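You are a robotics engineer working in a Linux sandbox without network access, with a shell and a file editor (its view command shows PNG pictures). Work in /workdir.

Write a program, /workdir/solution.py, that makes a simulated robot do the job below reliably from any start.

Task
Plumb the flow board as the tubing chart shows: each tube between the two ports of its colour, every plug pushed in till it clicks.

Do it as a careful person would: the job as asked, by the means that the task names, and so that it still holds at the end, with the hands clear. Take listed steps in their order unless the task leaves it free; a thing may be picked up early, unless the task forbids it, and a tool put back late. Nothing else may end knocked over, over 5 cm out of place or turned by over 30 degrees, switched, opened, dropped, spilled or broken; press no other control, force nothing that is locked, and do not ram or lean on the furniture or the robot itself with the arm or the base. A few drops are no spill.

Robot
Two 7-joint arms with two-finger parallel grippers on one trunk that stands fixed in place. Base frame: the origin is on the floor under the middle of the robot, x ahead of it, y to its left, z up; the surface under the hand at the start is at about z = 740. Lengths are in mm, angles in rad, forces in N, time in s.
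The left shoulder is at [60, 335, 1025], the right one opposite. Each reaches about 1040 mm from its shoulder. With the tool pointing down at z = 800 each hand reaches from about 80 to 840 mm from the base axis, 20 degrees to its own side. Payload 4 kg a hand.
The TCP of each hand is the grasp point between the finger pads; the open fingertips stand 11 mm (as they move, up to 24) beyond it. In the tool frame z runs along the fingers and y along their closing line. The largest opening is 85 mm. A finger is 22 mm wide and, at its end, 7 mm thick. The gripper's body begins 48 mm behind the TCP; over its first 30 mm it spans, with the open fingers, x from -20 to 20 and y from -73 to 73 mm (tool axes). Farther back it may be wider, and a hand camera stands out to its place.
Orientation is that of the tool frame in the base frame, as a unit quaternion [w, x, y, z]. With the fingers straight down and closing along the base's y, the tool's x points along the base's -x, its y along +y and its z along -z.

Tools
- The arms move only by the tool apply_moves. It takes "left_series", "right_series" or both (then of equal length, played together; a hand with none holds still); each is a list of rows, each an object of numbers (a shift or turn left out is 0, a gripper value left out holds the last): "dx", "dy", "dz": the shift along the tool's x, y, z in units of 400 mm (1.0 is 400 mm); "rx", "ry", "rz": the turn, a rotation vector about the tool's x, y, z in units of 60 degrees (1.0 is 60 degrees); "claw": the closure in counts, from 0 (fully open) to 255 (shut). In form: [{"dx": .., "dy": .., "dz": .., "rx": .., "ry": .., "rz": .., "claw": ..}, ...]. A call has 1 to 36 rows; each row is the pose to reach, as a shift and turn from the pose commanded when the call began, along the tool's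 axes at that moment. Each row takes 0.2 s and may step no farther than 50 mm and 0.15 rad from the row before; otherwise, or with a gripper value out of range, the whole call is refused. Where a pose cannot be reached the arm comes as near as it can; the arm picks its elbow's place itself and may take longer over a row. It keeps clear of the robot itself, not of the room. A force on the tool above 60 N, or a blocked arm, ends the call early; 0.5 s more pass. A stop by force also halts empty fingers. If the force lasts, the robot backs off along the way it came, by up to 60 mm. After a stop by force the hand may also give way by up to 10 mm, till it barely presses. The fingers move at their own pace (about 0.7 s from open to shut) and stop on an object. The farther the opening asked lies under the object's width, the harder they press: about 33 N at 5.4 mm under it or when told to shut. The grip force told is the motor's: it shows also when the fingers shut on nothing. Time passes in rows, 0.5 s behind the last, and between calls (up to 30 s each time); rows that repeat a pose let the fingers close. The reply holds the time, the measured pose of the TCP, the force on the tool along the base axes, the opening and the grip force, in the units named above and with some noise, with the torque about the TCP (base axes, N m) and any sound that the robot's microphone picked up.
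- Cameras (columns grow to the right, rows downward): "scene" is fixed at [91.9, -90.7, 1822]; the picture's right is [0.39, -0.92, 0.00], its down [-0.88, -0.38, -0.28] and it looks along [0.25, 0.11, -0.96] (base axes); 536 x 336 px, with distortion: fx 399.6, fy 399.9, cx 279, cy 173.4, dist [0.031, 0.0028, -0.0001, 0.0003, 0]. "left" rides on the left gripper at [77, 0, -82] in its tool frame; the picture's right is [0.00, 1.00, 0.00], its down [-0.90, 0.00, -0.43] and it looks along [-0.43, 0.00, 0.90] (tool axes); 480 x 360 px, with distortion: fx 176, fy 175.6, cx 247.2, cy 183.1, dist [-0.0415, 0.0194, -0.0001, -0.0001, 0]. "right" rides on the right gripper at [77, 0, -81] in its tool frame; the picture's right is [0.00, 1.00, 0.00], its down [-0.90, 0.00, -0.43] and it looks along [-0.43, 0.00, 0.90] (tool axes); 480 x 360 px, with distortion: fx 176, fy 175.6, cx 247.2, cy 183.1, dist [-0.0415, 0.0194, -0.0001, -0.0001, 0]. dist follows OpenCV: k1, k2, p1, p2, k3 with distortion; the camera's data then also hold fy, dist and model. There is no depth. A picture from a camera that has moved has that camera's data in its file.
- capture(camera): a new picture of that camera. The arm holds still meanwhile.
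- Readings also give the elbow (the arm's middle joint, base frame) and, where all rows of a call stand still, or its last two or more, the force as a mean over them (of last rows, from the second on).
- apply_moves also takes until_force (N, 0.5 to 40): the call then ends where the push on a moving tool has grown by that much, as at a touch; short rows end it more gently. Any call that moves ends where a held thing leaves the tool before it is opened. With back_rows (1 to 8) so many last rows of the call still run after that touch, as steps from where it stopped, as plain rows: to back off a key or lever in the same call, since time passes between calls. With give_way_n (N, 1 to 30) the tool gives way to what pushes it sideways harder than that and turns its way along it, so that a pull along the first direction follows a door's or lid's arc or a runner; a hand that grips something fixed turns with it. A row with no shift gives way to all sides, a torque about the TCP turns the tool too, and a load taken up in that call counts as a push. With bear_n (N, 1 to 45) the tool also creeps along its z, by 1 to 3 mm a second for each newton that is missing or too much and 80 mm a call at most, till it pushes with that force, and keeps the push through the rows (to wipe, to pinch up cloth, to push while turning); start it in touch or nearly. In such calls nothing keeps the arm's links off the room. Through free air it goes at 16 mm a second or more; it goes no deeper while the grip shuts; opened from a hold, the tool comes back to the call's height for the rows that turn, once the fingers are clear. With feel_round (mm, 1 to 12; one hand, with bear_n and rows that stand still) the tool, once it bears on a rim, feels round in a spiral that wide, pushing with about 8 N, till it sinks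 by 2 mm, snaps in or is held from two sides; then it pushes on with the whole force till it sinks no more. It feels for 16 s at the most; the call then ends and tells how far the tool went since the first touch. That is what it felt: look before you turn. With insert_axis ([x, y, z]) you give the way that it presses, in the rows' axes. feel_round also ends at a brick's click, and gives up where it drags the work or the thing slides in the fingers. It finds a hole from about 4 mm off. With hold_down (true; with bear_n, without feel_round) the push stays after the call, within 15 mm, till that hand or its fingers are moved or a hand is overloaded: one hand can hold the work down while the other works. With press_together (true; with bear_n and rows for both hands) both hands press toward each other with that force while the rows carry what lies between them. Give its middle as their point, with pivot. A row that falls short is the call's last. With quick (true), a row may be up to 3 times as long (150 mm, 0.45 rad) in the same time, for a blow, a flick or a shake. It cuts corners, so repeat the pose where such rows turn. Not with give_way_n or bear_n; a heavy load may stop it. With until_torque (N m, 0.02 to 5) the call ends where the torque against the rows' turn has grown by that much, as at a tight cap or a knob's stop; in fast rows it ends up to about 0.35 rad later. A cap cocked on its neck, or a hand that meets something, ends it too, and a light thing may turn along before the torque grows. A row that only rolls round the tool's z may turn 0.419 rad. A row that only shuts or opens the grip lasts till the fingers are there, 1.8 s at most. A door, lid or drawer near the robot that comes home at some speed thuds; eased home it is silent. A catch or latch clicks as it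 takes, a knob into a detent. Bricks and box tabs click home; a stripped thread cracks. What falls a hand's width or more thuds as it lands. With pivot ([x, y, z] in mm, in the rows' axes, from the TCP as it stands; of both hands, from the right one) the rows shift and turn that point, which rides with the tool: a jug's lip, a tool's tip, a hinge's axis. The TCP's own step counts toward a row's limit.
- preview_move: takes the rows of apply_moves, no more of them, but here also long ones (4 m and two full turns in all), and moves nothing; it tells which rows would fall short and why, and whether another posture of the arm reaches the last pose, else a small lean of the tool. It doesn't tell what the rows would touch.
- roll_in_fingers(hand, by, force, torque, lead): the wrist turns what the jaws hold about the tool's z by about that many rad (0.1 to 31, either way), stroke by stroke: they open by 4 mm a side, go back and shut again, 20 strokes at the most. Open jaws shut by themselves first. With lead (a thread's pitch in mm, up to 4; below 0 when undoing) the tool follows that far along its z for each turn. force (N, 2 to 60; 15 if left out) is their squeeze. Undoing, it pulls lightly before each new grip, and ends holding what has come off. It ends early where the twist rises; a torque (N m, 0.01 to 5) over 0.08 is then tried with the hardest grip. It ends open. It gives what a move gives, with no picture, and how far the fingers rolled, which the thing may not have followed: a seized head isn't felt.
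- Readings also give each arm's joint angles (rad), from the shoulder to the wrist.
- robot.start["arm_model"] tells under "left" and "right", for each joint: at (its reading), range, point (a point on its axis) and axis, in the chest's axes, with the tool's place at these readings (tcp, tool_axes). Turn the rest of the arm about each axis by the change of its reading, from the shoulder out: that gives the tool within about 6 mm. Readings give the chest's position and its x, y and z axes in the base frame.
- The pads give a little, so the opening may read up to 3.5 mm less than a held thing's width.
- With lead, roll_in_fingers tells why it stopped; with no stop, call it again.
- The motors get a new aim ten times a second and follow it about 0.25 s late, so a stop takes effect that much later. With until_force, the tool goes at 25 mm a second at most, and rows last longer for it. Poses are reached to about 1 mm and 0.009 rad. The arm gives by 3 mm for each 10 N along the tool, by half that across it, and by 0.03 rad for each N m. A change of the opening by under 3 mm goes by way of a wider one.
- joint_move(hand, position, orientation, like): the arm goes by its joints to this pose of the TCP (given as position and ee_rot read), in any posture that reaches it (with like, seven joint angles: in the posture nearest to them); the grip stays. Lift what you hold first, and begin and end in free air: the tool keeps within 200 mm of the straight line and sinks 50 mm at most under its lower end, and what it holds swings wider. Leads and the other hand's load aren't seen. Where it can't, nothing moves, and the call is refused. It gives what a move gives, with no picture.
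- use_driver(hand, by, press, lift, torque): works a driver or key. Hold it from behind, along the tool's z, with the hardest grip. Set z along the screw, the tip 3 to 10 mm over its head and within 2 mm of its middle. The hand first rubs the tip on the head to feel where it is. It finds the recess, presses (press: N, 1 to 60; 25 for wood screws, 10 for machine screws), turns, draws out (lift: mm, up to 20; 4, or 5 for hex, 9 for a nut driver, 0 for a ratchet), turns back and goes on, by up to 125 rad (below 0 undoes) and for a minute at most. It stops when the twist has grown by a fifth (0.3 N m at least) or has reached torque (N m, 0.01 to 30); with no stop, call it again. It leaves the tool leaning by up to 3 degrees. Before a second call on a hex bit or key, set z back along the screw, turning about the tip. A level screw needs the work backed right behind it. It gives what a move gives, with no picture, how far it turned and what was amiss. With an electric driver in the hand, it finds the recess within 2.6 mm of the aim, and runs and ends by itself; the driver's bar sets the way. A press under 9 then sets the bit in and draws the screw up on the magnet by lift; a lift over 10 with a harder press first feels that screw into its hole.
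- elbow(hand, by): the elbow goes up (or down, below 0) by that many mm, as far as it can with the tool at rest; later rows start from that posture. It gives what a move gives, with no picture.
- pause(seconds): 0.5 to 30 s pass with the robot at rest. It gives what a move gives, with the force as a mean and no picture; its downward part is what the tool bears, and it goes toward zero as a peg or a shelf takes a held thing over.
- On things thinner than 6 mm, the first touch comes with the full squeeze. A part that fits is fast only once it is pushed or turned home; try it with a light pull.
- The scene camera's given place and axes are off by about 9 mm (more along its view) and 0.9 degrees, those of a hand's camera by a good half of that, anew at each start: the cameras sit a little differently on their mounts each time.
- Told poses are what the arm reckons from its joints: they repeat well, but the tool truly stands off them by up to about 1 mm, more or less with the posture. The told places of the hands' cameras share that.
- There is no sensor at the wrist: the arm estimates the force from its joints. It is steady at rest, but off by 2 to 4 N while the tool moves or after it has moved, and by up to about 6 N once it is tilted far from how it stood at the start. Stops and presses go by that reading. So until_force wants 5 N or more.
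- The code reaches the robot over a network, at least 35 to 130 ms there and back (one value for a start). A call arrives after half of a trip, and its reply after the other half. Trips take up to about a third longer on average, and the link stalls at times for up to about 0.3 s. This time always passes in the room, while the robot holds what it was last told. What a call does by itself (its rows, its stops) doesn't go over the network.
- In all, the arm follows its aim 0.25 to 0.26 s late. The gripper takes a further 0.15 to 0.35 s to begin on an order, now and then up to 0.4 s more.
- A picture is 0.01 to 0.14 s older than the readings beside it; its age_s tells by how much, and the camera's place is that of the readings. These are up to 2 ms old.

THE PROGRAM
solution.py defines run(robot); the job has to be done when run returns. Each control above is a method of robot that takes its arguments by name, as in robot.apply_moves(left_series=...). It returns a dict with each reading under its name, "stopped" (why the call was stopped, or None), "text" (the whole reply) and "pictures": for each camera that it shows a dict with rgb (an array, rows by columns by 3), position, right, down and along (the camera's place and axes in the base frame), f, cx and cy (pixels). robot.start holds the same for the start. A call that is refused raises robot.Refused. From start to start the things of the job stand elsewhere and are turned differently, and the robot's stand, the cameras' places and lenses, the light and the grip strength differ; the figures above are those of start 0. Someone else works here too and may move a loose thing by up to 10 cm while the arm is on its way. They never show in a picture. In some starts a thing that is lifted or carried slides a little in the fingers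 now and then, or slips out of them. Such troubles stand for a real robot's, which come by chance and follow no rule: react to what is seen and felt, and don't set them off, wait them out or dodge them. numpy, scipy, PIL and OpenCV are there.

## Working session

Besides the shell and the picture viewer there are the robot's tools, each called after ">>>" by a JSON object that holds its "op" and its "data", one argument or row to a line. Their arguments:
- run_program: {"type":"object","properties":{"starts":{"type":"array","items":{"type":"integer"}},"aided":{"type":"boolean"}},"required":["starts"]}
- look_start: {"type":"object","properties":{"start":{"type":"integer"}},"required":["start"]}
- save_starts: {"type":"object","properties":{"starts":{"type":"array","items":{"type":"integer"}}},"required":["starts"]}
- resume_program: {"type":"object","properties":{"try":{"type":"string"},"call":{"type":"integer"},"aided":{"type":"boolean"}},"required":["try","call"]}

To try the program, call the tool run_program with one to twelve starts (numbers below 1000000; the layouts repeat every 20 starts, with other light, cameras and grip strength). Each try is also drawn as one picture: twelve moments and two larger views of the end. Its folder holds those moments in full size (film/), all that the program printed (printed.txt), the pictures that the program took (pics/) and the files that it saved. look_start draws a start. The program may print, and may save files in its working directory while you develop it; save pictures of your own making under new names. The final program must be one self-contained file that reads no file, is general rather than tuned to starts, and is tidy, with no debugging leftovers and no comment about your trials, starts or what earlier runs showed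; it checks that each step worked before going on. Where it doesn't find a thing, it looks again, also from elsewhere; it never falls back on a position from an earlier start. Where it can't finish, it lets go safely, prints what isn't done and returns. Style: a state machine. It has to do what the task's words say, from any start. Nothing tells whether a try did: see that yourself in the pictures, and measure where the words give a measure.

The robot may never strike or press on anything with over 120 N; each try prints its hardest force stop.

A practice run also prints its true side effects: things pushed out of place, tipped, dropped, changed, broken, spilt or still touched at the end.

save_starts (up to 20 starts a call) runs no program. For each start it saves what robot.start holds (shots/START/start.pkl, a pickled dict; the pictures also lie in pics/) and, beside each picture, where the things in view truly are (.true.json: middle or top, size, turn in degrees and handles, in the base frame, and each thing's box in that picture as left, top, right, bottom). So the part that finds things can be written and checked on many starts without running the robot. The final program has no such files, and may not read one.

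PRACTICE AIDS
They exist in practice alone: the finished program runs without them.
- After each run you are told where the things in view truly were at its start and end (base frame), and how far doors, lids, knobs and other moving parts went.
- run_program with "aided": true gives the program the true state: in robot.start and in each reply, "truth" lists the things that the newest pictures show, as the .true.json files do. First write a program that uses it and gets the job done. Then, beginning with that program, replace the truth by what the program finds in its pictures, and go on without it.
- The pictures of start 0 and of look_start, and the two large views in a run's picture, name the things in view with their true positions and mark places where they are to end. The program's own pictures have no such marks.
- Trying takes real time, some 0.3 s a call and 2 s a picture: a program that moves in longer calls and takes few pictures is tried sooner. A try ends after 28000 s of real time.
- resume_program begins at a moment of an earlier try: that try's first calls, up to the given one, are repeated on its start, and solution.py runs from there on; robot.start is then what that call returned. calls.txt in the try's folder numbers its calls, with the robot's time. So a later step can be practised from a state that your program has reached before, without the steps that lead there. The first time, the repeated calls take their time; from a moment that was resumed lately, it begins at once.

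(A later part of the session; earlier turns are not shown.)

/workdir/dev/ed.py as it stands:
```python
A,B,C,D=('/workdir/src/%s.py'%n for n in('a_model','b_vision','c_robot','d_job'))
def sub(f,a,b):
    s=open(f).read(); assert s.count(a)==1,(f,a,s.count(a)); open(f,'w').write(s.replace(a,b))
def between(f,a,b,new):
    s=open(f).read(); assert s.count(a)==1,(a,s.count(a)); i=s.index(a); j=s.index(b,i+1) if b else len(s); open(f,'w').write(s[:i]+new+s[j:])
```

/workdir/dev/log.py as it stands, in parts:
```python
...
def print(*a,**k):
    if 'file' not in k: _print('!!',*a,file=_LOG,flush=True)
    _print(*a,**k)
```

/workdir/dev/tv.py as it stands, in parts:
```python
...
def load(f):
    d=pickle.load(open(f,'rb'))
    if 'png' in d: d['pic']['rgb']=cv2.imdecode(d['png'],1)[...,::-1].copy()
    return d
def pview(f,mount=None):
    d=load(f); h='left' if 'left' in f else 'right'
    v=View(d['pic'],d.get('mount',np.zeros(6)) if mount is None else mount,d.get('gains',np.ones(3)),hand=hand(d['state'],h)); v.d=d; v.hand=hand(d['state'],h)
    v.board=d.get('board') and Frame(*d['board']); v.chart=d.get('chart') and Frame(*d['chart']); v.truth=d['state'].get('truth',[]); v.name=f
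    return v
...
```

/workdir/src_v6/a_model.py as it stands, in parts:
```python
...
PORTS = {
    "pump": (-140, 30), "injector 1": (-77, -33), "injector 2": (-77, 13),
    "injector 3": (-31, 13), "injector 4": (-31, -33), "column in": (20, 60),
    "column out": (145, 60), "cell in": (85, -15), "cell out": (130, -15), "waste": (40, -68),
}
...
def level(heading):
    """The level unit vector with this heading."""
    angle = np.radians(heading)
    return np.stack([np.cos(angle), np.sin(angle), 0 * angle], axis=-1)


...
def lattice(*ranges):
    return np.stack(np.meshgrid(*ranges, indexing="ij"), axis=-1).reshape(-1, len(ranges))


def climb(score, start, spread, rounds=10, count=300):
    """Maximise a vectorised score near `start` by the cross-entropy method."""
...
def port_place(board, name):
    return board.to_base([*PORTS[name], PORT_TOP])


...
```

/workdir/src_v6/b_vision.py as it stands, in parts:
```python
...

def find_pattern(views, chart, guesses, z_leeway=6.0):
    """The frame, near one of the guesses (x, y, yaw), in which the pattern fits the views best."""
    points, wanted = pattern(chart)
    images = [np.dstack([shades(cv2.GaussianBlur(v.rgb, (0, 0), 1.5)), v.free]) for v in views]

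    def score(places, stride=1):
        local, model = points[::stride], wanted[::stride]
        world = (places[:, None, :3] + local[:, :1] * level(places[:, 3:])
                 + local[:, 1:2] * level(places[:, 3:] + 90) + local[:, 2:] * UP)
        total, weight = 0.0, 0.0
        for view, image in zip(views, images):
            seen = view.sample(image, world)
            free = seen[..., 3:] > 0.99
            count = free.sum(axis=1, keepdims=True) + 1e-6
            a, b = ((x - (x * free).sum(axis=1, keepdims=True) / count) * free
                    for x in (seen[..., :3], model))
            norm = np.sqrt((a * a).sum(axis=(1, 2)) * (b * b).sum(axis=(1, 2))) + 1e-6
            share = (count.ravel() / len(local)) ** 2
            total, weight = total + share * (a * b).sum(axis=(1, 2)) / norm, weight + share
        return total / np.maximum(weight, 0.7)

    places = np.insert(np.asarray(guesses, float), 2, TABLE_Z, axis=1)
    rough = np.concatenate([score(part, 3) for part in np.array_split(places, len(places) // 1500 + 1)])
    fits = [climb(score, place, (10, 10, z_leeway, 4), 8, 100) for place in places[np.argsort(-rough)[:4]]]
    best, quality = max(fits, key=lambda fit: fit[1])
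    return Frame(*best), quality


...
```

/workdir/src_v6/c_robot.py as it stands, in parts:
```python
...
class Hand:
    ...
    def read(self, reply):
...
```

```bash
cd /workdir; grep -n "SEEK_BOARD" runs/031_start71/printed.txt runs/031_start71/log.txt | head; n=$(grep -n "SEEK_BOARD" runs/031_start71/log.txt | head -1 | cut -d: -f1); sed -n "$((n-25)),$((n+70))p" runs/031_start71/log.txt | cut -c1-200
```

```text
runs/031_start71/log.txt:215:== SEEK_BOARD green after call 135
runs/031_start71/log.txt:263:== SEEK_BOARD green after call 160
121 t234.1 r449 moves | L [432.5, 34.0, 1022.9] h71 r-0 l41 F[-3, -1, -2] w13.4 g28 q[0.2, 0.4, 0.0, 1.6, -0.8, 1.3, -1.1] | R [431.1, -149.1, 966.6] h-70 r-0 l41 F[-1, -1, 1] w14.1 g28 q[-0.1, 0.5, -
122 t237.3 r458 moves | L [434.9, 31.3, 898.6] h70 r0 l42 F[-4, 0, -1] w13.4 g28 q[0.2, 0.6, -0.0, 1.8, -0.9, 1.0, -0.9] | R [431.6, -155.7, 847.4] h-70 r0 l40 F[0, -1, 1] w14.1 g28 q[-0.2, 0.7, -0.2,
123 t237.3 r459 capture c123_right
   # rings {'cell in': array([-0.42,  1.  ,  0.  ])}
124 t239.2 r464 moves | R [431.8, -155.2, 825.9] h-70 r0 l40 F[0, -1, 0] w14.1 g27 q[-0.2, 0.8, -0.2, 1.9, -0.7, 0.9, -0.7] {'until_force': 12} 
125 t240.2 r466 moves | R [431.9, -155.3, 826.1] h-70 r0 l40 F[0, -1, 0] w14.1 g28 q[-0.2, 0.8, -0.2, 1.9, -0.7, 0.9, -0.7] {'until_force': 12} 
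   # above [ 0.3  -0.08  3.26]
126 t241.1 r468 moves | R [432.6, -155.6, 822.5] h-70 r0 l41 F[1, -1, 1] w14.1 g28 q[-0.2, 0.8, -0.2, 1.9, -0.7, 0.9, -0.7]  
   # press [ 0.99 -0.15 -0.29] -0.10000000000002274
127 t242.1 r470 moves | R [432.5, -155.8, 820.2] h-70 r0 l41 F[2, -1, 4] w14.1 g28 q[-0.2, 0.8, -0.2, 1.9, -0.7, 0.9, -0.7]  
   # press [ 0.97 -0.21 -2.56] 1.1000000000000227
128 t243.1 r472 moves | R [432.4, -155.7, 818.4] h-70 r0 l41 F[2, -1, 7] w14.1 g28 q[-0.2, 0.8, -0.2, 1.9, -0.7, 0.9, -0.7]  
   # press [ 0.87 -0.11 -4.36] 2.7999999999999545
129 t244.1 r475 moves | R [432.4, -155.8, 814.4] h-70 r0 l41 F[2, -3, 8] w14.1 g28 q[-0.2, 0.8, -0.2, 1.9, -0.7, 0.9, -0.6]  ['heard: snap']
   # press [ 0.77 -0.24 -8.36] 2.2999999999999545
130 t245.0 r478 moves | R [432.5, -155.8, 813.0] h-70 r0 l41 F[1, -4, 12] w14.1 g28 q[-0.2, 0.8, -0.2, 1.9, -0.7, 0.9, -0.6]  
   # press [ 0.97 -0.21 -9.76] 4.399999999999977
   # pushed [ 0.97 -0.21 -9.76] 1
131 t245.8 r479 moves | R [432.5, -155.7, 813.0] h-70 r0 l41 F[1, -4, 5] w14.1 g28 q[-0.2, 0.8, -0.2, 1.9, -0.7, 0.9, -0.6]  
132 t247.6 r482 moves | R [432.5, -155.7, 813.0] h-70 r0 l41 F[1, -2, 0] w29.4 g0 q[-0.2, 0.8, -0.2, 1.9, -0.7, 0.9, -0.6]  
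133 t249.7 r485 moves | R [454.6, -256.1, 968.0] h-70 r-0 l40 F[-1, -1, 0] w29.4 g0 q[-0.3, 0.6, -0.1, 1.6, -0.5, 1.4, -0.8]  
== PLUG_IN green after call 133
134 t254.1 r496 moves | L [358.4, -71.4, 848.1] h70 r-0 l42 F[-4, -1, -1] w13.4 g27 q[0.4, 0.7, -0.2, 1.9, -1.1, 0.7, -0.8]  
135 t254.1 r497 capture c135_left
   # rings {}
== SEEK_BOARD green after call 135
136 t257.2 r502 moves | R [429.0, -284.1, 1070.3] h0 r-0 l-0 F[0, 2, 0] w29.4 g0 q[-0.1, 0.2, -0.3, 1.6, 0.0, 1.4, -0.2]  
137 t257.2 r503 capture c137_right
   # follow [363.66 -21.72 740.  ] -88.18642293655616 0.503294965695893 18.992867023052078
!! The board has moved by up to 19 mm.
== PLUG_IN green after call 137
138 t260.8 r514 moves | L [357.5, -89.6, 848.2] h70 r0 l42 F[-3, 0, 0] w13.4 g28 q[0.4, 0.7, -0.2, 1.9, -1.1, 0.7, -0.9]  
139 t260.8 r514 capture c139_left
   # rings {}
140 t262.7 r520 moves | L [357.6, -89.8, 826.6] h70 r0 l42 F[-3, 1, -1] w13.4 g27 q[0.4, 0.8, -0.2, 1.9, -1.1, 0.7, -0.8] {'until_force': 12} 
141 t263.7 r522 moves | L [357.8, -89.7, 826.3] h70 r-0 l42 F[-4, 0, -1] w13.4 g28 q[0.4, 0.8, -0.2, 1.9, -1.1, 0.7, -0.8] {'until_force': 12} 
   # above [0.22 0.1  3.1 ]
142 t264.7 r524 moves | L [358.2, -90.7, 823.1] h70 r-0 l42 F[-4, 1, 1] w13.4 g28 q[0.4, 0.8, -0.2, 1.9, -1.1, 0.7, -0.8]  
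   # press [ 0.62 -0.9  -0.1 ] 0.3000000000000682
143 t265.6 r526 moves | L [358.3, -90.6, 823.0] h70 r-0 l43 F[-4, 2, 7] w13.4 g28 q[0.4, 0.8, -0.2, 1.9, -1.1, 0.7, -0.8]  
   # press [ 0.62 -0.96 -0.11] 3.7000000000000455
144 t266.6 r528 moves | L [358.4, -90.8, 822.8] h70 r-0 l43 F[-5, 4, 12] w13.4 g28 q[0.4, 0.8, -0.2, 1.9, -1.1, 0.7, -0.7]  
   # press [ 0.67 -1.4  -0.2 ] 7.0
   # pushed [ 0.67 -1.4  -0.2 ] 0
145 t267.4 r529 moves | L [358.3, -91.0, 823.0] h70 r-0 l43 F[-3, -1, 2] w13.4 g28 q[0.4, 0.8, -0.2, 1.9, -1.1, 0.7, -0.8]  
146 t267.4 r530 capture c146_left
   # 176.0
147 t268.3 r532 moves | L [356.6, -89.1, 825.0] h70 r0 l42 F[-2, 1, -1] w13.4 g28 q[0.4, 0.8, -0.2, 1.9, -1.1, 0.7, -0.8]  
148 t285.5 r586 moves | L [351.1, -87.4, 822.0] h70 r-0 l43 F[-4, -5, 5] w13.4 g29 q[0.4, 0.8, -0.2, 1.9, -1.2, 0.6, -0.7] {'bear_n': 12, 'feel_round': 5} ['the left tool went since the first touch: [
   # felt [-6.62  2.3  -1.14]
149 t286.4 r589 moves | L [351.4, -87.0, 821.8] h70 r0 l43 F[-6, -3, 14] w13.4 g27 q[0.4, 0.8, -0.2, 1.9, -1.2, 0.6, -0.7]  
   # press [-6.46  2.61 -1.27] 3.2999999999999545
150 t287.4 r591 moves | L [351.6, -86.9, 821.7] h70 r-0 l43 F[-5, -1, 19] w13.4 g28 q[0.4, 0.8, -0.2, 1.9, -1.2, 0.6, -0.7]  
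   # press [-6.17  2.55 -1.31] 6.7000000000000455
151 t288.4 r594 moves | L [352.2, -86.6, 819.4] h70 r-0 l43 F[-5, 0, 22] w14.1 g27 q[0.4, 0.8, -0.2, 1.9, -1.2, 0.6, -0.7]  
   # press [-5.59  2.76 -3.57] 7.899999999999977
152 t289.4 r596 moves | L [352.4, -86.2, 815.4] h70 r-0 l43 F[-4, 2, 22] w13.4 g28 q[0.4, 0.8, -0.2, 1.9, -1.2, 0.6, -0.7]  
   # press [-5.27  3.13 -7.57] 7.399999999999977
153 t290.4 r599 moves | L [352.6, -86.4, 811.5] h70 r-0 l43 F[-4, 1, 22] w13.4 g28 q[0.4, 0.8, -0.2, 1.9, -1.2, 0.6, -0.7]  
   # press [ -5.06   2.95 -11.48] 7.0
154 t291.3 r601 moves | L [352.6, -86.6, 810.4] h70 r-0 l43 F[-5, 2, 26] w13.4 g27 q[0.4, 0.8, -0.2, 1.9, -1.2, 0.6, -0.7]  
   # press [ -5.13   2.69 -12.54] 9.399999999999977
   # pushed [ -5.13   2.69 -12.54] 0
155 t292.1 r603 moves | L [352.5, -86.7, 810.6] h70 r-0 l42 F[-2, -1, 12] w13.4 g28 q[0.4, 0.8, -0.2, 1.9, -1.2, 0.6, -0.7]  
156 t293.7 r607 moves | L [352.4, -83.8, 843.8] h70 r0 l42 F[-4, 1, -2] w13.4 g28 q[0.4, 0.7, -0.2, 1.9, -1.1, 0.7, -0.8]  
!! plug_in (green): the plug didn't click in the port 'cell in'
== RECOVER green after call 156
157 t294.5 r609 moves | R [428.9, -283.9, 1070.1] h-0 r0 l0 F[1, 1, 1] w29.4 g0 q[-0.1, 0.2, -0.3, 1.6, 0.0, 1.4, -0.2]  
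158 t295.4 r610 moves | R [431.8, -306.9, 1070.2] h-0 r0 l0 F[0, 2, 0] w29.4 g0 q[-0.1, 0.2, -0.2, 1.6, 0.0, 1.4, -0.1]  
== PLUG_IN green after call 158
159 t298.6 r618 moves | L [357.0, -90.7, 848.1] h70 r-0 l42 F[-4, 0, -1] w13.4 g28 q[0.4, 0.7, -0.2, 1.9, -1.1, 0.7, -0.9]  
160 t298.6 r619 capture c160_left
   # rings {}
== SEEK_BOARD green after call 160
161 t299.7 r620 moves | R [432.9, -306.4, 1070.1] h-0 r0 l0 F[1, 2, 0] w29.4 g0 q[-0.1, 0.2, -0.2, 1.6, 0.0, 1.4, -0.1]  
162 t299.7 r621 capture c162_right
   # follow [359.85 -25.18 740.  ] -87.96632416297525 0.4230124808356783 5.503774671938672
== PLUG_IN green after call 162
163 t303.4 r630 moves | L [357.5, -89.5, 847.9] h70 r0 l42 F[-4, 0, 0] w13.4 g28 q[0.4, 0.7, -0.2, 1.9, -1.1, 0.7, -0.9]  
164 t303.4 r631 capture c164_left
   # rings {}
165 t307.9 r645 moves | L [358.2, -89.8, 831.8] h70 r-0 l42 F[-2, -1, -3] w13.4 g27 q[0.4, 0.7, -0.2, 1.9, -1.1, 0.7, -0.8] {'until_force': 12} 
166 t309.1 r648 moves | L [356.7, -90.2, 826.3] h70 r-0 l42 F[-2, 1, -2] w13.4 g28 q[0.4, 0.8, -0.2, 1.9, -1.1, 0.6, -0.8] {'until_force': 12} 
167 t310.1 r650 moves | L [358.0, -90.2, 825.6] h70 r0 l42 F[-2, 1, -1] w13.4 g28 q[0.4, 0.8, -0.2, 1.9, -1.1, 0.7, -0.8] {'until_force': 12} 
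   # above [ 0.35 -0.05  2.25]
168 t311.1 r653 moves | L [358.2, -90.3, 821.9] h70 r0 l42 F[-2, 1, 0] w13.4 g28 q[0.4, 0.8, -0.2, 1.9, -1.1, 0.6, -0.8]  
   # press [ 0.49 -0.19 -1.42] -0.20000000000004547
169 t312.1 r655 moves | L [358.1, -90.1, 818.6] h70 r0 l42 F[-3, 0, 0] w13.4 g28 q[0.4, 0.8, -0.2, 1.9, -1.1, 0.6, -0.8]  
   # press [ 0.39  0.01 -4.72] 0.0
170 t313.0 r658 moves | L [358.3, -90.3, 815.6] h70 r0 l42 F[-2, 0, 0] w13.4 g28 q[0.4, 0.8, -0.2, 1.9, -1.1, 0.6, -0.8]  
   # press [ 0.59 -0.19 -7.72] 0.5
171 t314.0 r661 moves | L [358.4, -90.1, 811.8] h70 r-0 l42 F[-3, 0, 0] w13.4 g28 q[0.4, 0.8, -0.2, 1.9, -1.1, 0.6, -0.8]  
   # press [  0.74  -0.05 -11.5 ] 0.1999999999999318
172 t315.0 r664 moves | L [358.6, -90.2, 810.4] h70 r-0 l42 F[-3, 0, 3] w13.4 g28 q[0.4, 0.8, -0.2, 1.9, -1.1, 0.6, -0.7]  
   # press [  0.91  -0.27 -12.85] 2.2999999999999545
173 t316.0 r666 moves | L [358.7, -90.3, 810.3] h70 r-0 l42 F[-3, 1, 9] w13.4 g27 q[0.4, 0.8, -0.2, 1.9, -1.1, 0.6, -0.7]  
```

```bash
cd /workdir && cat dev/show.py; python dev/show.py 031_start71 3 135 137 139 146 160 162 164 176 190; ls v | head
```

```text
exec(open('dev/tv.py').read())
# show.py run cols n1 n2 ...
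ims=[]
for n in sys.argv[3:]:
    run,n=n.split(':') if ':' in n else (sys.argv[1],n)
    f=glob.glob(f'runs/{run}/c{int(n):03d}_*.pkl')[0]; im=load(f)['pic']['rgb'][...,::-1].copy()
    im=cv2.resize(im,(480,360)); cv2.putText(im,f[5:-4],(4,14),0,0.45,(0,0,255),1); ims.append(im)
sheet('a',ims,int(sys.argv[2]))
a.png
b.png
h0.png
sc0.png
sc1.png
sc2.png
sc3.png
```

View /workdir/v/a.png

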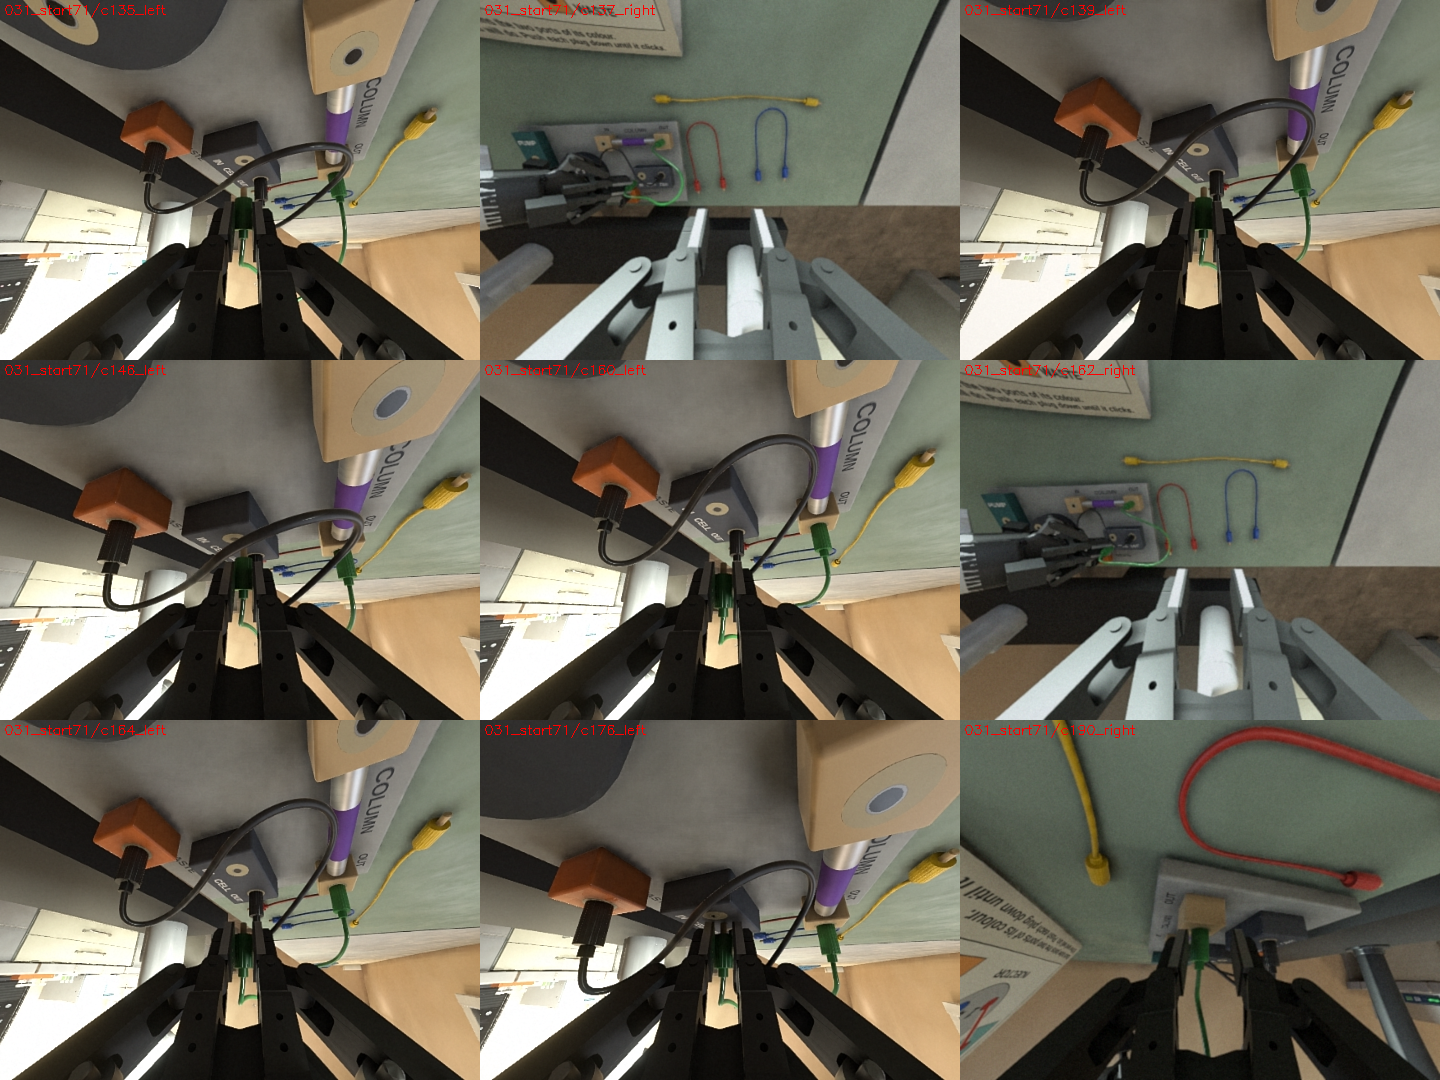

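```bash
cd /workdir && cat dev/evboard2.py; echo ----; cat dev/tv.py; echo ----; cat dev/evring.py; echo ---; cat mk.py
```

```text
exec(open('dev/tv.py').read())
from multiprocessing import Pool
import os
def one(f):
    if 'left' not in f: return
    n=int(f[-12:-9]); g=f[:-12]+'%03d_right.pkl'%(n+1)
    if not os.path.exists(g): return
    d=pickle.load(open(f,'rb'))
    if d['step'] not in('PICK_UP','CHECK'): return None
    vs=[pview(f),pview(g)]
    t0=time.time(); b=vs[0].board
    G=lattice(np.arange(-110,111,20),np.arange(-110,111,20),np.arange(-25,31,10))+(*b.origin[:2],b.yaw)
    out=[]
    for use in (vs,vs[:1],vs[1:]):
        s,q=find_pattern(use,False,G,0.0)
        P=np.array([port_place(b,n) for n in PORTS]); Q=np.array([port_place(s,n) for n in PORTS])
        out+=[q,np.linalg.norm(P-Q,axis=1).max()]
        if use is vs: e=(*b.to_local(s.origin)[:2],s.yaw-b.yaw)
    return f,d['step'],d['colour'],*out,*e,time.time()-t0
cv2.setNumThreads(1)
R=[r for r in Pool(2).map(one,[f for no in sys.argv[1:] for f in sorted(glob.glob(f'runs/{no}_*/c*.pkl')) if '024_start14' not in f]) if r]
for k in('PICK_UP','CHECK'):
  for c in COLOURS:
    x=np.array([r[3:] for r in R if r[1]==k and r[2]==c])
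    if len(x): print(k,c,len(x),*[('q',np.percentile(x[:,i],[0,50]),'3d',np.percentile(x[:,i+1],[50,100])) for i in (0,2,4)],x[:,6:9].mean(axis=0),x[:,6:9].std(axis=0),'t %.2f'%x[:,-1].mean())
----
import pickle,json,sys,time
exec(open('src/a_model.py').read()+open('src/b_vision.py').read())
np.set_printoptions(precision=2,suppress=True,linewidth=170)
def hand(st,h):
    q=st[h+'_ee_rot']; return np.array(st[h+'_position']),Rotation.from_quat(q[1:]+q[:1]).as_matrix(),st[h+'_width']
def truth(s):
    th={}
    for c in ('scene','left','right'):
        for t in json.load(open(f'shots/{s}/pics/000_{c}.true.json'))['things']: th[(t['name'],tuple(t['centre']))]=t
    return list(th.values())
def load(f):
    d=pickle.load(open(f,'rb'))
    if 'png' in d: d['pic']['rgb']=cv2.imdecode(d['png'],1)[...,::-1].copy()
    return d
def pview(f,mount=None):
    d=load(f); h='left' if 'left' in f else 'right'
    v=View(d['pic'],d.get('mount',np.zeros(6)) if mount is None else mount,d.get('gains',np.ones(3)),hand=hand(d['state'],h)); v.d=d; v.hand=hand(d['state'],h)
    v.board=d.get('board') and Frame(*d['board']); v.chart=d.get('chart') and Frame(*d['chart']); v.truth=d['state'].get('truth',[]); v.name=f
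    return v
def tplugs(v,col): return [np.array(t['centre']) for t in v.truth if t['name']==col+' tube plug']
import glob
def say(*a): pass
def crop(v,plugs,sc=7,r=42,flip=True):
    c=v.project(plugs[0].middle); M=np.array([[sc,0,(r*0.6-c[0])*sc],[0,sc,(r-c[1])*sc]])
    im=cv2.warpAffine(np.clip(v.rgb*170/np.percentile(v.rgb,80),0,255).astype(np.uint8)[...,::-1].copy(),M,(int(1.2*r*sc),2*r*sc),flags=cv2.INTER_CUBIC)
    for p,col in zip(plugs,((0,255,0),(255,0,255),(255,255,0))):
        for q in v.project(outline_points(v,p.middle[None],p.axis[None],edge_marks()[0])[0]): cv2.circle(im,tuple(np.rint(M@[*q,1]).astype(int).tolist()),2,col,-1)
    return im[::-1,::-1] if flip else im
def sheet(name,ims,cols):
    ims=ims+[ims[0]*0]*(-len(ims)%cols)
    cv2.imwrite(f'v/{name}.png',np.vstack([np.hstack(ims[k:k+cols]) for k in range(0,len(ims),cols)]))
----
exec(open('dev/tv.py').read())
from multiprocessing import Pool
def one(f):
    d=pickle.load(open(f,'rb'))
    if 'scene' in f or d['step']!='PLUG_IN': return None
    v=pview(f)
    if not d['plug']: return
    tip=v.hand[0]+v.hand[1]@Plug(*d['plug']).tip; b=v.board
    if tip[2]<800: return
    name=min(PORTS,key=lambda n:np.linalg.norm(port_place(b,n)-tip))
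    rings=find_rings(v,b,reach=14)
    def back(p,n):
        P=port_place(b,n); return least_squares(lambda x: v.project(P+[*x,0])-p,[0,0]).x
    return f,name,{n:back(p,n) for n,p in rings.items()}
cv2.setNumThreads(1)
R=[r for r in Pool(2).map(one,[f for no in sys.argv[1:] for f in sorted(glob.glob(f'runs/{no}_*/c*.pkl')) if '024_start14' not in f]) if r]
for n in PORTS:
    x=[r for r in R if r[1]==n]; print(n,len(x))
    for m in PORTS:
        e=np.array([r[2][m] for r in x if m in r[2]])
        if len(e): print('    ',m,len(e),e.mean(axis=0),e.std(axis=0),np.linalg.norm(e,axis=1).max().round(1))
    if n in RINGED_PORTS: print('     unseen',[r[0][5:-4] for r in x if n not in r[2]])
---
"""mk.py final | dev [stop-expr] [run call]"""
import sys,re,pickle,base64
src=''.join(open(f'/workdir/src/{n}.py').read() for n in('a_model','b_vision','c_robot','d_job'))
if sys.argv[1]=='final':
    src=re.sub(r'(?m)^ *say\(.*\n','',src)
else:
    stop=sys.argv[2] if len(sys.argv)>2 else 'False'; res=None
    if len(sys.argv)>3: res=base64.b64encode(pickle.dumps(pickle.load(open(sys.argv[3]+'/snaps.pkl','rb'))[int(sys.argv[4])])).decode()
    src+=open('/workdir/dev/log.py').read()+f'_RESUME={res!r}\n_STOP=lambda job,state: {stop}\n'
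compile(src,'solution.py','exec'); open('/workdir/solution.py','w').write(src)
```

```bash
cd /workdir && sed -n 260,460p src/b_vision.py
```

```text
    "neck": lattice([-16, -19, -24], [0], [0], [0]),
    "tip": lattice([15, 18], [0], [0], [0]),
}


def plug_scores(view, colour, middles, axes):
    """How well plugs at these places explain the view: 1 at best, near 0 for nothing there."""
    marks = np.vstack(list(PLUG_ZONES.values()))
    seen = view.shows(colour, outline_points(view, middles, axes, marks))
    ends = np.cumsum([len(zone) for zone in PLUG_ZONES.values()])[:-1]
    body, left, right, front, back, neck, tip = (z.mean(axis=1) for z in np.split(seen, ends, axis=1))
    around = np.array([z[:, 0] + 0.4 * (1 - z[:, 2]) for z in (left, right, front, back)])
    ground = 0.6 * around.mean(axis=0) + 0.4 * around.max(axis=0)
    right_way = neck[:, 0] - tip[:, 0]
    ends_match = 0.15 * (np.minimum(right_way, 5 * right_way + 0.5) + tip[:, 1] * (1 - tip[:, 0]) * body[:, 0])
    return 0.7 * (body[:, 0] - ground) + ends_match


def edge_marks():
    """Marks on a plug's outline, and the same marks 1 mm farther out."""
    sides = [(s, BODY[2]) for s in np.arange(-12.0, 9, 2)] + [(s, TIP[2]) for s in (14, 15.5, 17, 18)]
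    sides += [(s, NECK[2]) for s in (-18.5, -17)] + [(s, TUBE_RADIUS) for s in (-23, -25)]
    marks = [((s, sign * r, 0, 0), (0, sign, 0, 0)) for s, r in sides for sign in (-1, 1)]
    for s, radius, offsets in ((BODY[0], BODY[2], (5.2,)), (BODY[1], BODY[2], (4, 5.2)),
                               (TIP[1], TIP[2] - 0.5, (0.6,))):
        for offset, sign in itertools.product(offsets, (-1, 1)):
            bulge = np.sign(s) * np.sqrt(radius ** 2 - offset ** 2)
            marks.append(((s, sign * offset, bulge, 0), (0, 0, 0, np.sign(s))))
    inner, outward = np.array(marks).transpose(1, 0, 2)
    return inner, inner + outward


def find_edges(view, plug, reach):
    """Pixels on the edges next to a plug's outline, their normals and their weights."""
    inner, outer = (view.project(outline_points(view, plug.middle[None], plug.axis[None], marks)[0])
                    for marks in edge_marks())
    normals = unit(outer - inner)
    steps = np.arange(-4, 4.01, 0.125)
    lines = inner[:, None] + steps[:, None] * normals[:, None]
    light = np.abs(view.read(view.rgb ** GAMMA, lines, cv2.INTER_CUBIC))
    grain = 3.0 * (light.mean(axis=(1, 2))[:, None] + 1) ** 0.7
    light += 1.2 * (light - light.mean(axis=2, keepdims=True))  # colour counts more than shade
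    slope = np.linalg.norm(light[:, 12:] - light[:, :-12], axis=2) / grain
    steps = steps[6:-6]
    crests = slope * (slope == maximum_filter(slope, size=(1, 7)))
    best = (crests * np.exp(-0.5 * (steps / reach) ** 2)).argmax(axis=1)
    weights = ramp(slope[np.arange(len(best)), best], 0.3, 2.0) * (np.abs(steps[best]) < steps[-1])
    weights *= view.read(view.free, lines).min(axis=1)
    return inner + steps[best, None] * normals, normals, weights


def sharpen_plug(views, plug, leeway):
    """Fit a plug's outline to the edges in the views; its score is the share of edges that fit."""
    marks, _ = edge_marks()
    start = fit = np.append(plug.middle, plug.axis)

    def misses(x):
        outlines = (v.project(outline_points(v, x[None, :3], unit(x[None, 3:]), marks)[0]) for v in views)
        return np.concatenate([((outline - pixels) * normals).sum(axis=1)
                               for outline, (pixels, normals, _) in zip(outlines, edges)])

    for reach in (2.0, 1.3, 1.0):
        edges = [find_edges(view, Plug(fit[:3], unit(fit[3:])), reach) for view in views]
        weights = np.concatenate([edge[2] for edge in edges])
        fit = least_squares(lambda x: np.append(misses(x) * weights, 0.2 * (x - start) / leeway),
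                            fit, loss="cauchy", f_scale=0.4 * reach).x
    return Plug(fit[:3], unit(fit[3:]), np.mean((np.abs(misses(fit)) < 0.8) & (weights > 0.2)))


def fit_plug(views, colour, guess, leeway, usual_axis=None):
    """The plug near a guess that fits the views' colours and edges best.

    `leeway` tells how far its middle and its axis may be from the guess. As glare can hide
    the colour of one side, the edges are also tried all round with the `usual_axis`.
    """
    def score(x):
        size = np.linalg.norm(x[:, 3:], axis=1)
        scores = [plug_scores(view, colour, x[:, :3], unit(x[:, 3:])) for view in views]
        return np.mean(scores, axis=0) - 0.1 * (size - 1) ** 2

    best, by_colour = climb(score, np.append(guess.middle, guess.axis), leeway)
    starts = [Plug(best[:3], unit(best[3:])), Plug(best[:3], guess.axis), guess]
    if usual_axis is not None:
        starts += [Plug(best[:3] + shift, usual_axis) for shift in lattice([-3, 0, 3], [-3, 0, 3], [0])]
    plug = max((sharpen_plug(views, start, leeway) for start in starts), key=lambda plug: plug.score)
    by_colour = min(by_colour, score(np.append(plug.middle, plug.axis)[None])[0] + 0.2)
    return Plug(plug.middle, plug.axis, np.sqrt(max(by_colour, 0)) * plug.score ** 2)


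def distinct(plugs):
    """The plugs, best first, without those that lie on a better one."""
    kept = []
    for plug in sorted(plugs, key=lambda plug: -plug.score):
        if all(np.linalg.norm(plug.middle - better.middle) > 17 for better in kept):
            kept.append(plug)
    return kept


def search_plugs(views, colour, places, axes, leeway, count):
    """The best few plugs that lie apart, starting from all pairs of these places and axes."""
    shown = np.min([view.shows(colour, places)[:, 0] for view in views], axis=0)
    places = places[shown > 0.2]
    if not len(places):
        return []
    scores = np.array([np.mean([plug_scores(view, colour, places, np.tile(axis, (len(places), 1)))
                                for view in views], axis=0) for axis in axes])
    plugs = []
    for _ in range(count):
        if scores.max() < 0.1:
            break
        axis, place = np.unravel_index(scores.argmax(), scores.shape)
        senses = (1, -1) if abs(axes[axis, 2]) < 0.6 else (1,)
        plugs += [fit_plug(views, colour, Plug(places[place], sense * axes[axis]), leeway) for sense in senses]
        scores[:, np.linalg.norm(places - places[place], axis=1) < 20] = 0
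    return distinct(plugs)


def find_lying(view, colour, board, chart):
    """Plugs of a colour that seem to lie flat on the table or on the board."""
    local = lattice(np.arange(-620.0, 720, 4), np.arange(-140.0, 420, 4), [0.0])
    local[:, 2] = board_height(local, margin=3) + BODY[2]
    places = board.to_base(local)
    for share in (0.0, 0.15, 0.3, 0.5):
        sight = chart.to_local(places + share * (view.position - places))
        places = places[np.maximum(sight[:, 2], 0) >= chart_height(sight, margin=0)]
    axes = level(np.arange(0.0, 360, 20))
    return search_plugs([view], colour, places, axes, LYING, count=10)


def find_propped(views, colour, seen):
    """The plug that only seems to lie flat in the first view, or None."""
    ray = unit(seen.middle - views[0].position)
    places = seen.middle + np.outer(np.arange(-70, 50, 2), ray)
    axes = unit(seen.axis + np.outer(np.linspace(-1.2, 1.2, 9), ray))
    return next(iter(search_plugs(views, colour, places, axes, FREE, count=2)), None)


def crowding(view, plug, along):
    """From 0 to 1, how much of the tubes lies where the fingers would come down beside a plug."""
    spots = lattice(along + np.arange(-14.0, 13, 1.5), np.r_[-22:-11:1.5, 11.5:23:1.5], [-3.0])
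    places = plug.middle + spots @ turn(UP, heading_of(plug.axis)).T
    return max(np.percentile(view.shows(colour, places)[:, 0], (80, 97)).mean() for colour in COLOURS)


def stirred(before, after, colour):
    """Whether something of this colour has moved between two pictures from one place."""
    change = cv2.blur((after.layers(colour, 170) - before.layers(colour, 170))[..., 0], (2, 5))
    say("stirred", np.sum(np.abs(change) > 0.45))
    return np.sum(np.abs(change) > 0.45) > 12


def find_hanging(views, colour, near):
    """The plug that hangs tip down somewhere near a place, or None."""
    places = near + lattice(np.arange(-80.0, 81, 3.5), np.arange(-130.0, 131, 3.5), np.arange(-60.0, 85, 4))
    places = places[np.linalg.norm(places - views[-1].position, axis=1) > 110]
    axes = unit(lattice(*[[-0.9, -0.35, 0, 0.35, 0.9]] * 2, [-1.0]))
    plugs = search_plugs(views, colour, places, axes, FREE, count=4)
    plugs += [fit_plug(views, colour, plug, FREE, -UP) for plug in plugs[:2]]
    return next(iter(distinct(plugs)), None)


def shows_plug(view, colour, plug):
    """Whether the view shows such a plug within a few mm of its place."""
    places = plug.middle + lattice([-3, 0, 3], [-3, 0, 3], [0])
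    return plug_scores(view, colour, places, np.tile(plug.axis, (len(places), 1))).max() > 0.2
```

```bash
cd /workdir && cat src/c_robot.py
```

```text
# ---------------------------------------------------------------- the robot

OPEN, SHUT = 85.0, 0.0
PAD_CORNER = np.array([11.0, 0.0, 24.0])
ROW_SHIFT, ROW_TURN, ROWS_PER_CALL = 42.0, 7.5, 22
SWING_ROWS = 5  # a hanging tube's period; moves that are smoothed over it don't set it swinging
SHOULDER = np.array([60.0, 335.0, 1025.0])
UPPER_ARM, FOREARM, WRIST, WRIST_REACH = 420.0, 315.0, 310.0, (290.0, 640.0)
ELBOW_OUT = 65.0  # nearer to the shoulder's axis than this, the elbow starts to wander round it


class Setback(Exception):
    """A step didn't work out."""


def pose(place, heading, lean=0.0, point=(0, 0, 0), roll=0.0):
    """The pose (TCP, heading, roll, lean) that brings a point of the tool frame to `place`."""
    return np.array([*(place - tool_axes(heading, roll, lean) @ point), heading, roll, lean])


def shifted(goal, shift):
    return goal + np.append(shift, (0, 0, 0))


class Hand:
    """One arm's readings, its camera's calibration and what it holds."""

    def __init__(self, name, side):
        self.name, self.side = name, side
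        self.heading = 0.0
        self.mount, self.gains = np.zeros(6), np.ones(3)
        self.board = None  # the board's frame as this arm reckons it
        self.plug = None  # the held plug, in the tool frame
        self.ready = False  # whether that plug is held so that it can be pushed in

    def read(self, reply):
        if f"{self.name}_position" not in reply:
            return
        self.position = np.array(reply[f"{self.name}_position"])
        self.axes = Rotation.from_quat(np.roll(reply[f"{self.name}_ee_rot"], -1)).as_matrix()
        self.width, self.joints = reply[f"{self.name}_width"], reply[f"{self.name}_joint angles"]
        heading, self.roll, self.lean = Rotation.from_matrix(self.axes @ FINGERS_DOWN).as_euler("ZXY", True)
        self.heading += wrapped(heading - self.heading)
        self.ready = self.ready and self.on_plug
        if not (self.on_plug or self.on_tube):
            self.plug = None

    @property
    def pose(self):
        return pose(self.position, self.heading, self.lean, roll=self.roll)

    @property
    def on_plug(self):
        return -3.5 < self.width - 2 * BODY[2] < 1.5

    @property
    def on_tube(self):
        return 1 < self.width <= 2 * BODY[2] - 3.5

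    @property
    def twisted(self):
        """Whether the elbow has swung far round or the wrist has flipped."""
        return abs(self.joints[2]) > 1.5 or self.joints[5] < 0

    @property
    def tip(self):
        return self.position + self.axes @ self.plug.tip

    @property
    def slant(self):
        """The lean at which the held plug points straight down."""
        return np.degrees(np.arctan2(self.plug.axis[0], self.plug.axis[2]))

    def hold(self, plug):
        """Note that the hand has this plug; the pads centre it and turn it into their plane."""
        flat = np.array([1, 0, 1])
        self.plug = Plug((plug.middle - self.position) @ self.axes * flat, unit(plug.axis @ self.axes * flat))
        pads_end = (PAD_CORNER - self.plug.middle) @ self.plug.axis
        self.ready = self.on_plug and 5 < self.slant < 55 and 2 < pads_end < BODY[1]

    def wrist(self, goal):
        """Where the wrist is in a pose, from the shoulder."""
        return goal[:3] - WRIST * tool_axes(*goal[3:])[:, 2] - SHOULDER * (1, self.side, 1)

    def eased(self, goal):
        """A pose, shifted so that the wrist is neither too near the shoulder nor too far from it."""
        wrist = self.wrist(goal)
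        out = np.linalg.norm(wrist[:2])
        near, far = np.sqrt(np.maximum(np.square(WRIST_REACH) - wrist[2] ** 2, 0))
        near = max(near, ELBOW_OUT + np.sqrt(max(FOREARM ** 2 - (UPPER_ARM - wrist[2]) ** 2, 0)))
        return shifted(goal, (np.clip(out, near, far) - out) * level(heading_of(wrist)))

    def row(self, goal, width):
        """The row of apply_moves that leads from here to a pose."""
        shift = (goal[:3] - self.position) @ self.axes / 400
        twist = Rotation.from_matrix(self.axes.T @ tool_axes(*goal[3:])).as_rotvec(degrees=True) / 60
        row = dict(zip(("dx", "dy", "dz", "rx", "ry", "rz"), map(float, (*shift, *twist))))
        return row if width is None else {**row, "claw": claw(width)}


def claw(width):
    return round(255 * max(1 - width / OPEN, 0))


class Rig:
    """The robot's controls, in poses of the base frame."""

    def __init__(self, robot):
        self.robot = robot
        self.hands = (Hand("left", 1), Hand("right", -1))
        self.heard = Counter()
        for hand in self.hands:
            hand.read(robot.start)

    def other(self, hand):
        return self.hands[hand is self.hands[0]]

    def call(self, control, **arguments):
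        try:
            reply = getattr(self.robot, control)(**arguments)
        except self.robot.Refused as refusal:
            raise Setback(f"{control} was refused: {refusal}") from refusal
        self.heard.update(re.findall(r"\w+", str(reply.get("heard"))))
        for hand in self.hands:
            hand.read(reply)
        return reply

    def capture(self, camera):
        return self.call("capture", camera=camera)["pictures"][camera]

    def look(self, hand):
        return View(self.capture(hand.name), hand.mount, hand.gains, (hand.position, hand.axes, hand.width))

    def move(self, *legs, widths=None, step=ROW_SHIFT, hold=0, touching=False, **options):
        """Go through the legs, each {hand: pose}; unless `touching`, the hands have to arrive."""
        rows = [{hand: hand.pose for leg in legs for hand in leg}]
        holders = {hand: hand.width for hand in rows[0] if hand.plug}
        for leg in legs:
            start = rows[-1]
            ways = {hand: leg.get(hand, start[hand]) - start[hand] for hand in start}
            count = 1 + int(max(max(np.linalg.norm(way[:3]) / step, np.linalg.norm(way[3:]) / ROW_TURN)
                                for way in ways.values()))
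            rows += [{hand: start[hand] + ways[hand] * (k + 1) / count for hand in start} for k in range(count)]
        if holders and not touching:
            padded = rows[:1] * (SWING_ROWS - 1) + rows + rows[-1:] * (SWING_ROWS - 1)
            rows = [{hand: np.mean([row[hand] for row in padded[k:k + SWING_ROWS]], axis=0) for hand in rows[0]}
                    for k in range(len(rows) + SWING_ROWS - 1)]
        rows = rows[1:] + rows[-1:] * hold
        for first in range(0, len(rows), ROWS_PER_CALL):
            part = rows[first:first + ROWS_PER_CALL]
            series = {f"{hand.name}_series": [hand.row(row[hand], (widths or {}).get(hand)) for row in part]
                      for hand in part[0]}
            reply = self.call("apply_moves", **series, **options)
            for hand, goal in part[-1].items():
                if hand in holders and (not hand.plug or hand.width < holders[hand] - 3):
                    raise Setback(f"the plug slipped from the {hand.name} hand")
                if not touching and (reply["stopped"] or np.abs(hand.pose - goal).max() > 8):
                    raise Setback(f"the {hand.name} hand didn't arrive: {reply['stopped'] or 'out of reach'}")

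    def nudge(self, hand, shift, **options):
        """Shift the hand's aim, whether or not the hand can follow."""
        self.move({hand: shifted(hand.pose, shift)}, touching=True, **options)

    def grip(self, hand, width):
        self.call("apply_moves", **{f"{hand.name}_series": [{"claw": claw(width)}]})

    def take(self, hand, plug, by_tube=False):
        self.grip(hand, SHUT)
        if not (hand.on_plug or by_tube and hand.on_tube):
            raise Setback(f"the {hand.name} hand shut to {hand.width} mm, not on a plug")
        hand.hold(plug)

    def reaches(self, hand, *goals):
        """Whether the arm can go through these poses."""
        way = np.vstack([np.linspace(a, b, 5)[1:] for a, b in itertools.pairwise((hand.pose, *goals))])
        series = {f"{hand.name}_series": [hand.row(row, None) for row in way]}
        return "fall short" not in self.call("preview_move", **series)["text"]

    def straighten(self, hand, goal):
        """Bring the hand to a pose by its joints, so that the elbow is up and the wrist unwound."""
        quaternion = np.roll(Rotation.from_matrix(tool_axes(*goal[3:])).as_quat(), 1)
        swing, twist = -hand.side * np.radians([heading_of(hand.wrist(goal)), goal[3]])
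        self.call("joint_move", hand=hand.name, position=goal[:3].tolist(), orientation=quaternion.tolist(),
                  like=[float(swing), 0.25, 0.0, 1.5, 0.0, 1.4, float(twist - swing)])
        hand.heading = wrapped(hand.heading)
```

```bash
cd /workdir && cp -r src src_v6b && cat > /tmp/e.py <<'E'
exec(open('dev/ed.py').read())
sub(B,'def find_pattern(views, chart, guesses, z_leeway=6.0):','def find_pattern(views, chart, guesses, leeway=(10, 10, 6, 4)):')
sub(B,'climb(score, place, (10, 10, z_leeway, 4), 8, 100)','climb(score, place, leeway, 8, 100)')
E
python /tmp/e.py; cat > dev/evboard3.py <<'E'
exec(open('dev/tv.py').read())
from multiprocessing import Pool
import os
def ev(f,kind,vs,b):
    here=np.array((*b.origin[:2],b.yaw))
    G=lattice(np.arange(-110,111,20),np.arange(-110,111,20),np.arange(-25,26,10))+here
    s,q=find_pattern(vs,False,G,(10,10,0,4))
    moved=max(np.linalg.norm(port_place(s,n)-port_place(b,n)) for n in PORTS)
    at=lambda p: find_pattern(vs,False,[p],(0,0,0,0))[1]
    offs=[max(at(here+(*(r*level(a))[:2],0)) for a in (0,90,180,270))/q for r in (20,30)]
    return f,kind,q,moved,at(here)/q,*offs
def one(f):
    d=pickle.load(open(f,'rb'))
    if 'scene' in f: return []
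    if d['step']=='SEEK_BOARD':
        v=pview(f); return [ev(f,'seek',[v],v.board)]
    if 'left' not in f: return []
    n=int(f[-12:-9]); g=f[:-12]+'%03d_right.pkl'%(n+1)
    if not os.path.exists(g) or d['step'] not in('PICK_UP','CHECK'): return []
    vs=[pview(f),pview(g)]
    return [ev(f,d['step'],vs,vs[0].board)]
cv2.setNumThreads(1)
R=sum(Pool(2).map(one,[f for no in sys.argv[1:] for f in sorted(glob.glob(f'runs/{no}_*/c*.pkl')) if '024_start14' not in f]),[])
for k in('PICK_UP','CHECK'):
    x=np.array([r[2:] for r in R if r[1]==k and 'start71' not in r[0]]); print(k,len(x)); print(np.percentile(x,[0,5,50,95,100],axis=0))
for r in R:
    if r[1]=='seek' or 'start71' in r[0]: print(r[0],r[1],np.array(r[2:]))
E
time python dev/evboard3.py 031 029 028 2>&1 | tail -50; ls runs | tail -50 | tr '\n' ' '
```

```text
PICK_UP 58
[[0.6  0.54 0.98 0.65 0.5 ]
 [0.64 1.2  0.98 0.67 0.52]
 [0.72 2.93 0.99 0.72 0.56]
 [0.79 4.85 1.   0.76 0.61]
 [0.81 5.44 1.   0.78 0.62]]
CHECK 18
[[0.51 1.42 0.97 0.69 0.52]
 [0.51 1.48 0.97 0.69 0.52]
 [0.56 2.46 0.99 0.75 0.59]
 [0.6  4.86 1.   0.8  0.65]
 [0.63 5.04 1.   0.9  0.78]]
runs/031_start71/c038_left.pkl PICK_UP [0.78 2.86 0.99 0.65 0.52]
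runs/031_start71/c095_left.pkl PICK_UP [0.73 3.15 0.99 0.7  0.56]
runs/031_start71/c137_right.pkl seek [ 0.5  18.99  0.88  1.    0.87]
runs/031_start71/c162_right.pkl seek [0.42 5.5  0.97 0.83 0.65]
runs/031_start71/c281_left.pkl PICK_UP [ 0.65 18.19  0.73  0.99  0.77]
runs/031_start71/c332_left.pkl PICK_UP [0.61 2.18 1.   0.72 0.59]
runs/031_start71/c394_left.pkl PICK_UP [0.56 1.7  1.   0.73 0.6 ]
runs/031_start71/c450_left.pkl CHECK [0.49 2.37 0.99 0.74 0.61]
runs/031_start71/c453_left.pkl CHECK [0.56 3.74 0.98 0.7  0.56]
runs/031_start71/c456_left.pkl CHECK [0.43 2.03 0.98 0.83 0.7 ]
runs/031_start71/c459_left.pkl CHECK [0.54 6.19 0.98 0.71 0.6 ]
runs/031_start71/c463_left.pkl CHECK [0.49 1.92 0.99 0.74 0.61]
runs/028_start31/c385_right.pkl seek [0.54 5.08 0.97 0.88 0.76]
024_start13 024_start14 024_start20 024_start21 024_start22 024_start23 024_start24 024_start26 024_start27 024_start33 024_start34 024_start35 025_start14 026_start14 026_start28 026_start29 026_start30 026_start31 026_start36 026_start37 026_start38 026_start39 026_start45 026_start52 026_start54 027_start38 028_start31 029_start31 030_start100 030_start101 030_start102 030_start103 030_start104 030_start105 030_start106 030_start107 030_start108 030_start109 031_start61 031_start62 031_start63 031_start70 031_start71 031_start72 031_start73 031_start75 031_start76 031_start77 031_start78 031_start79 
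real	0m49.009s
user	1m24.526s
sys	0m3.398s
```

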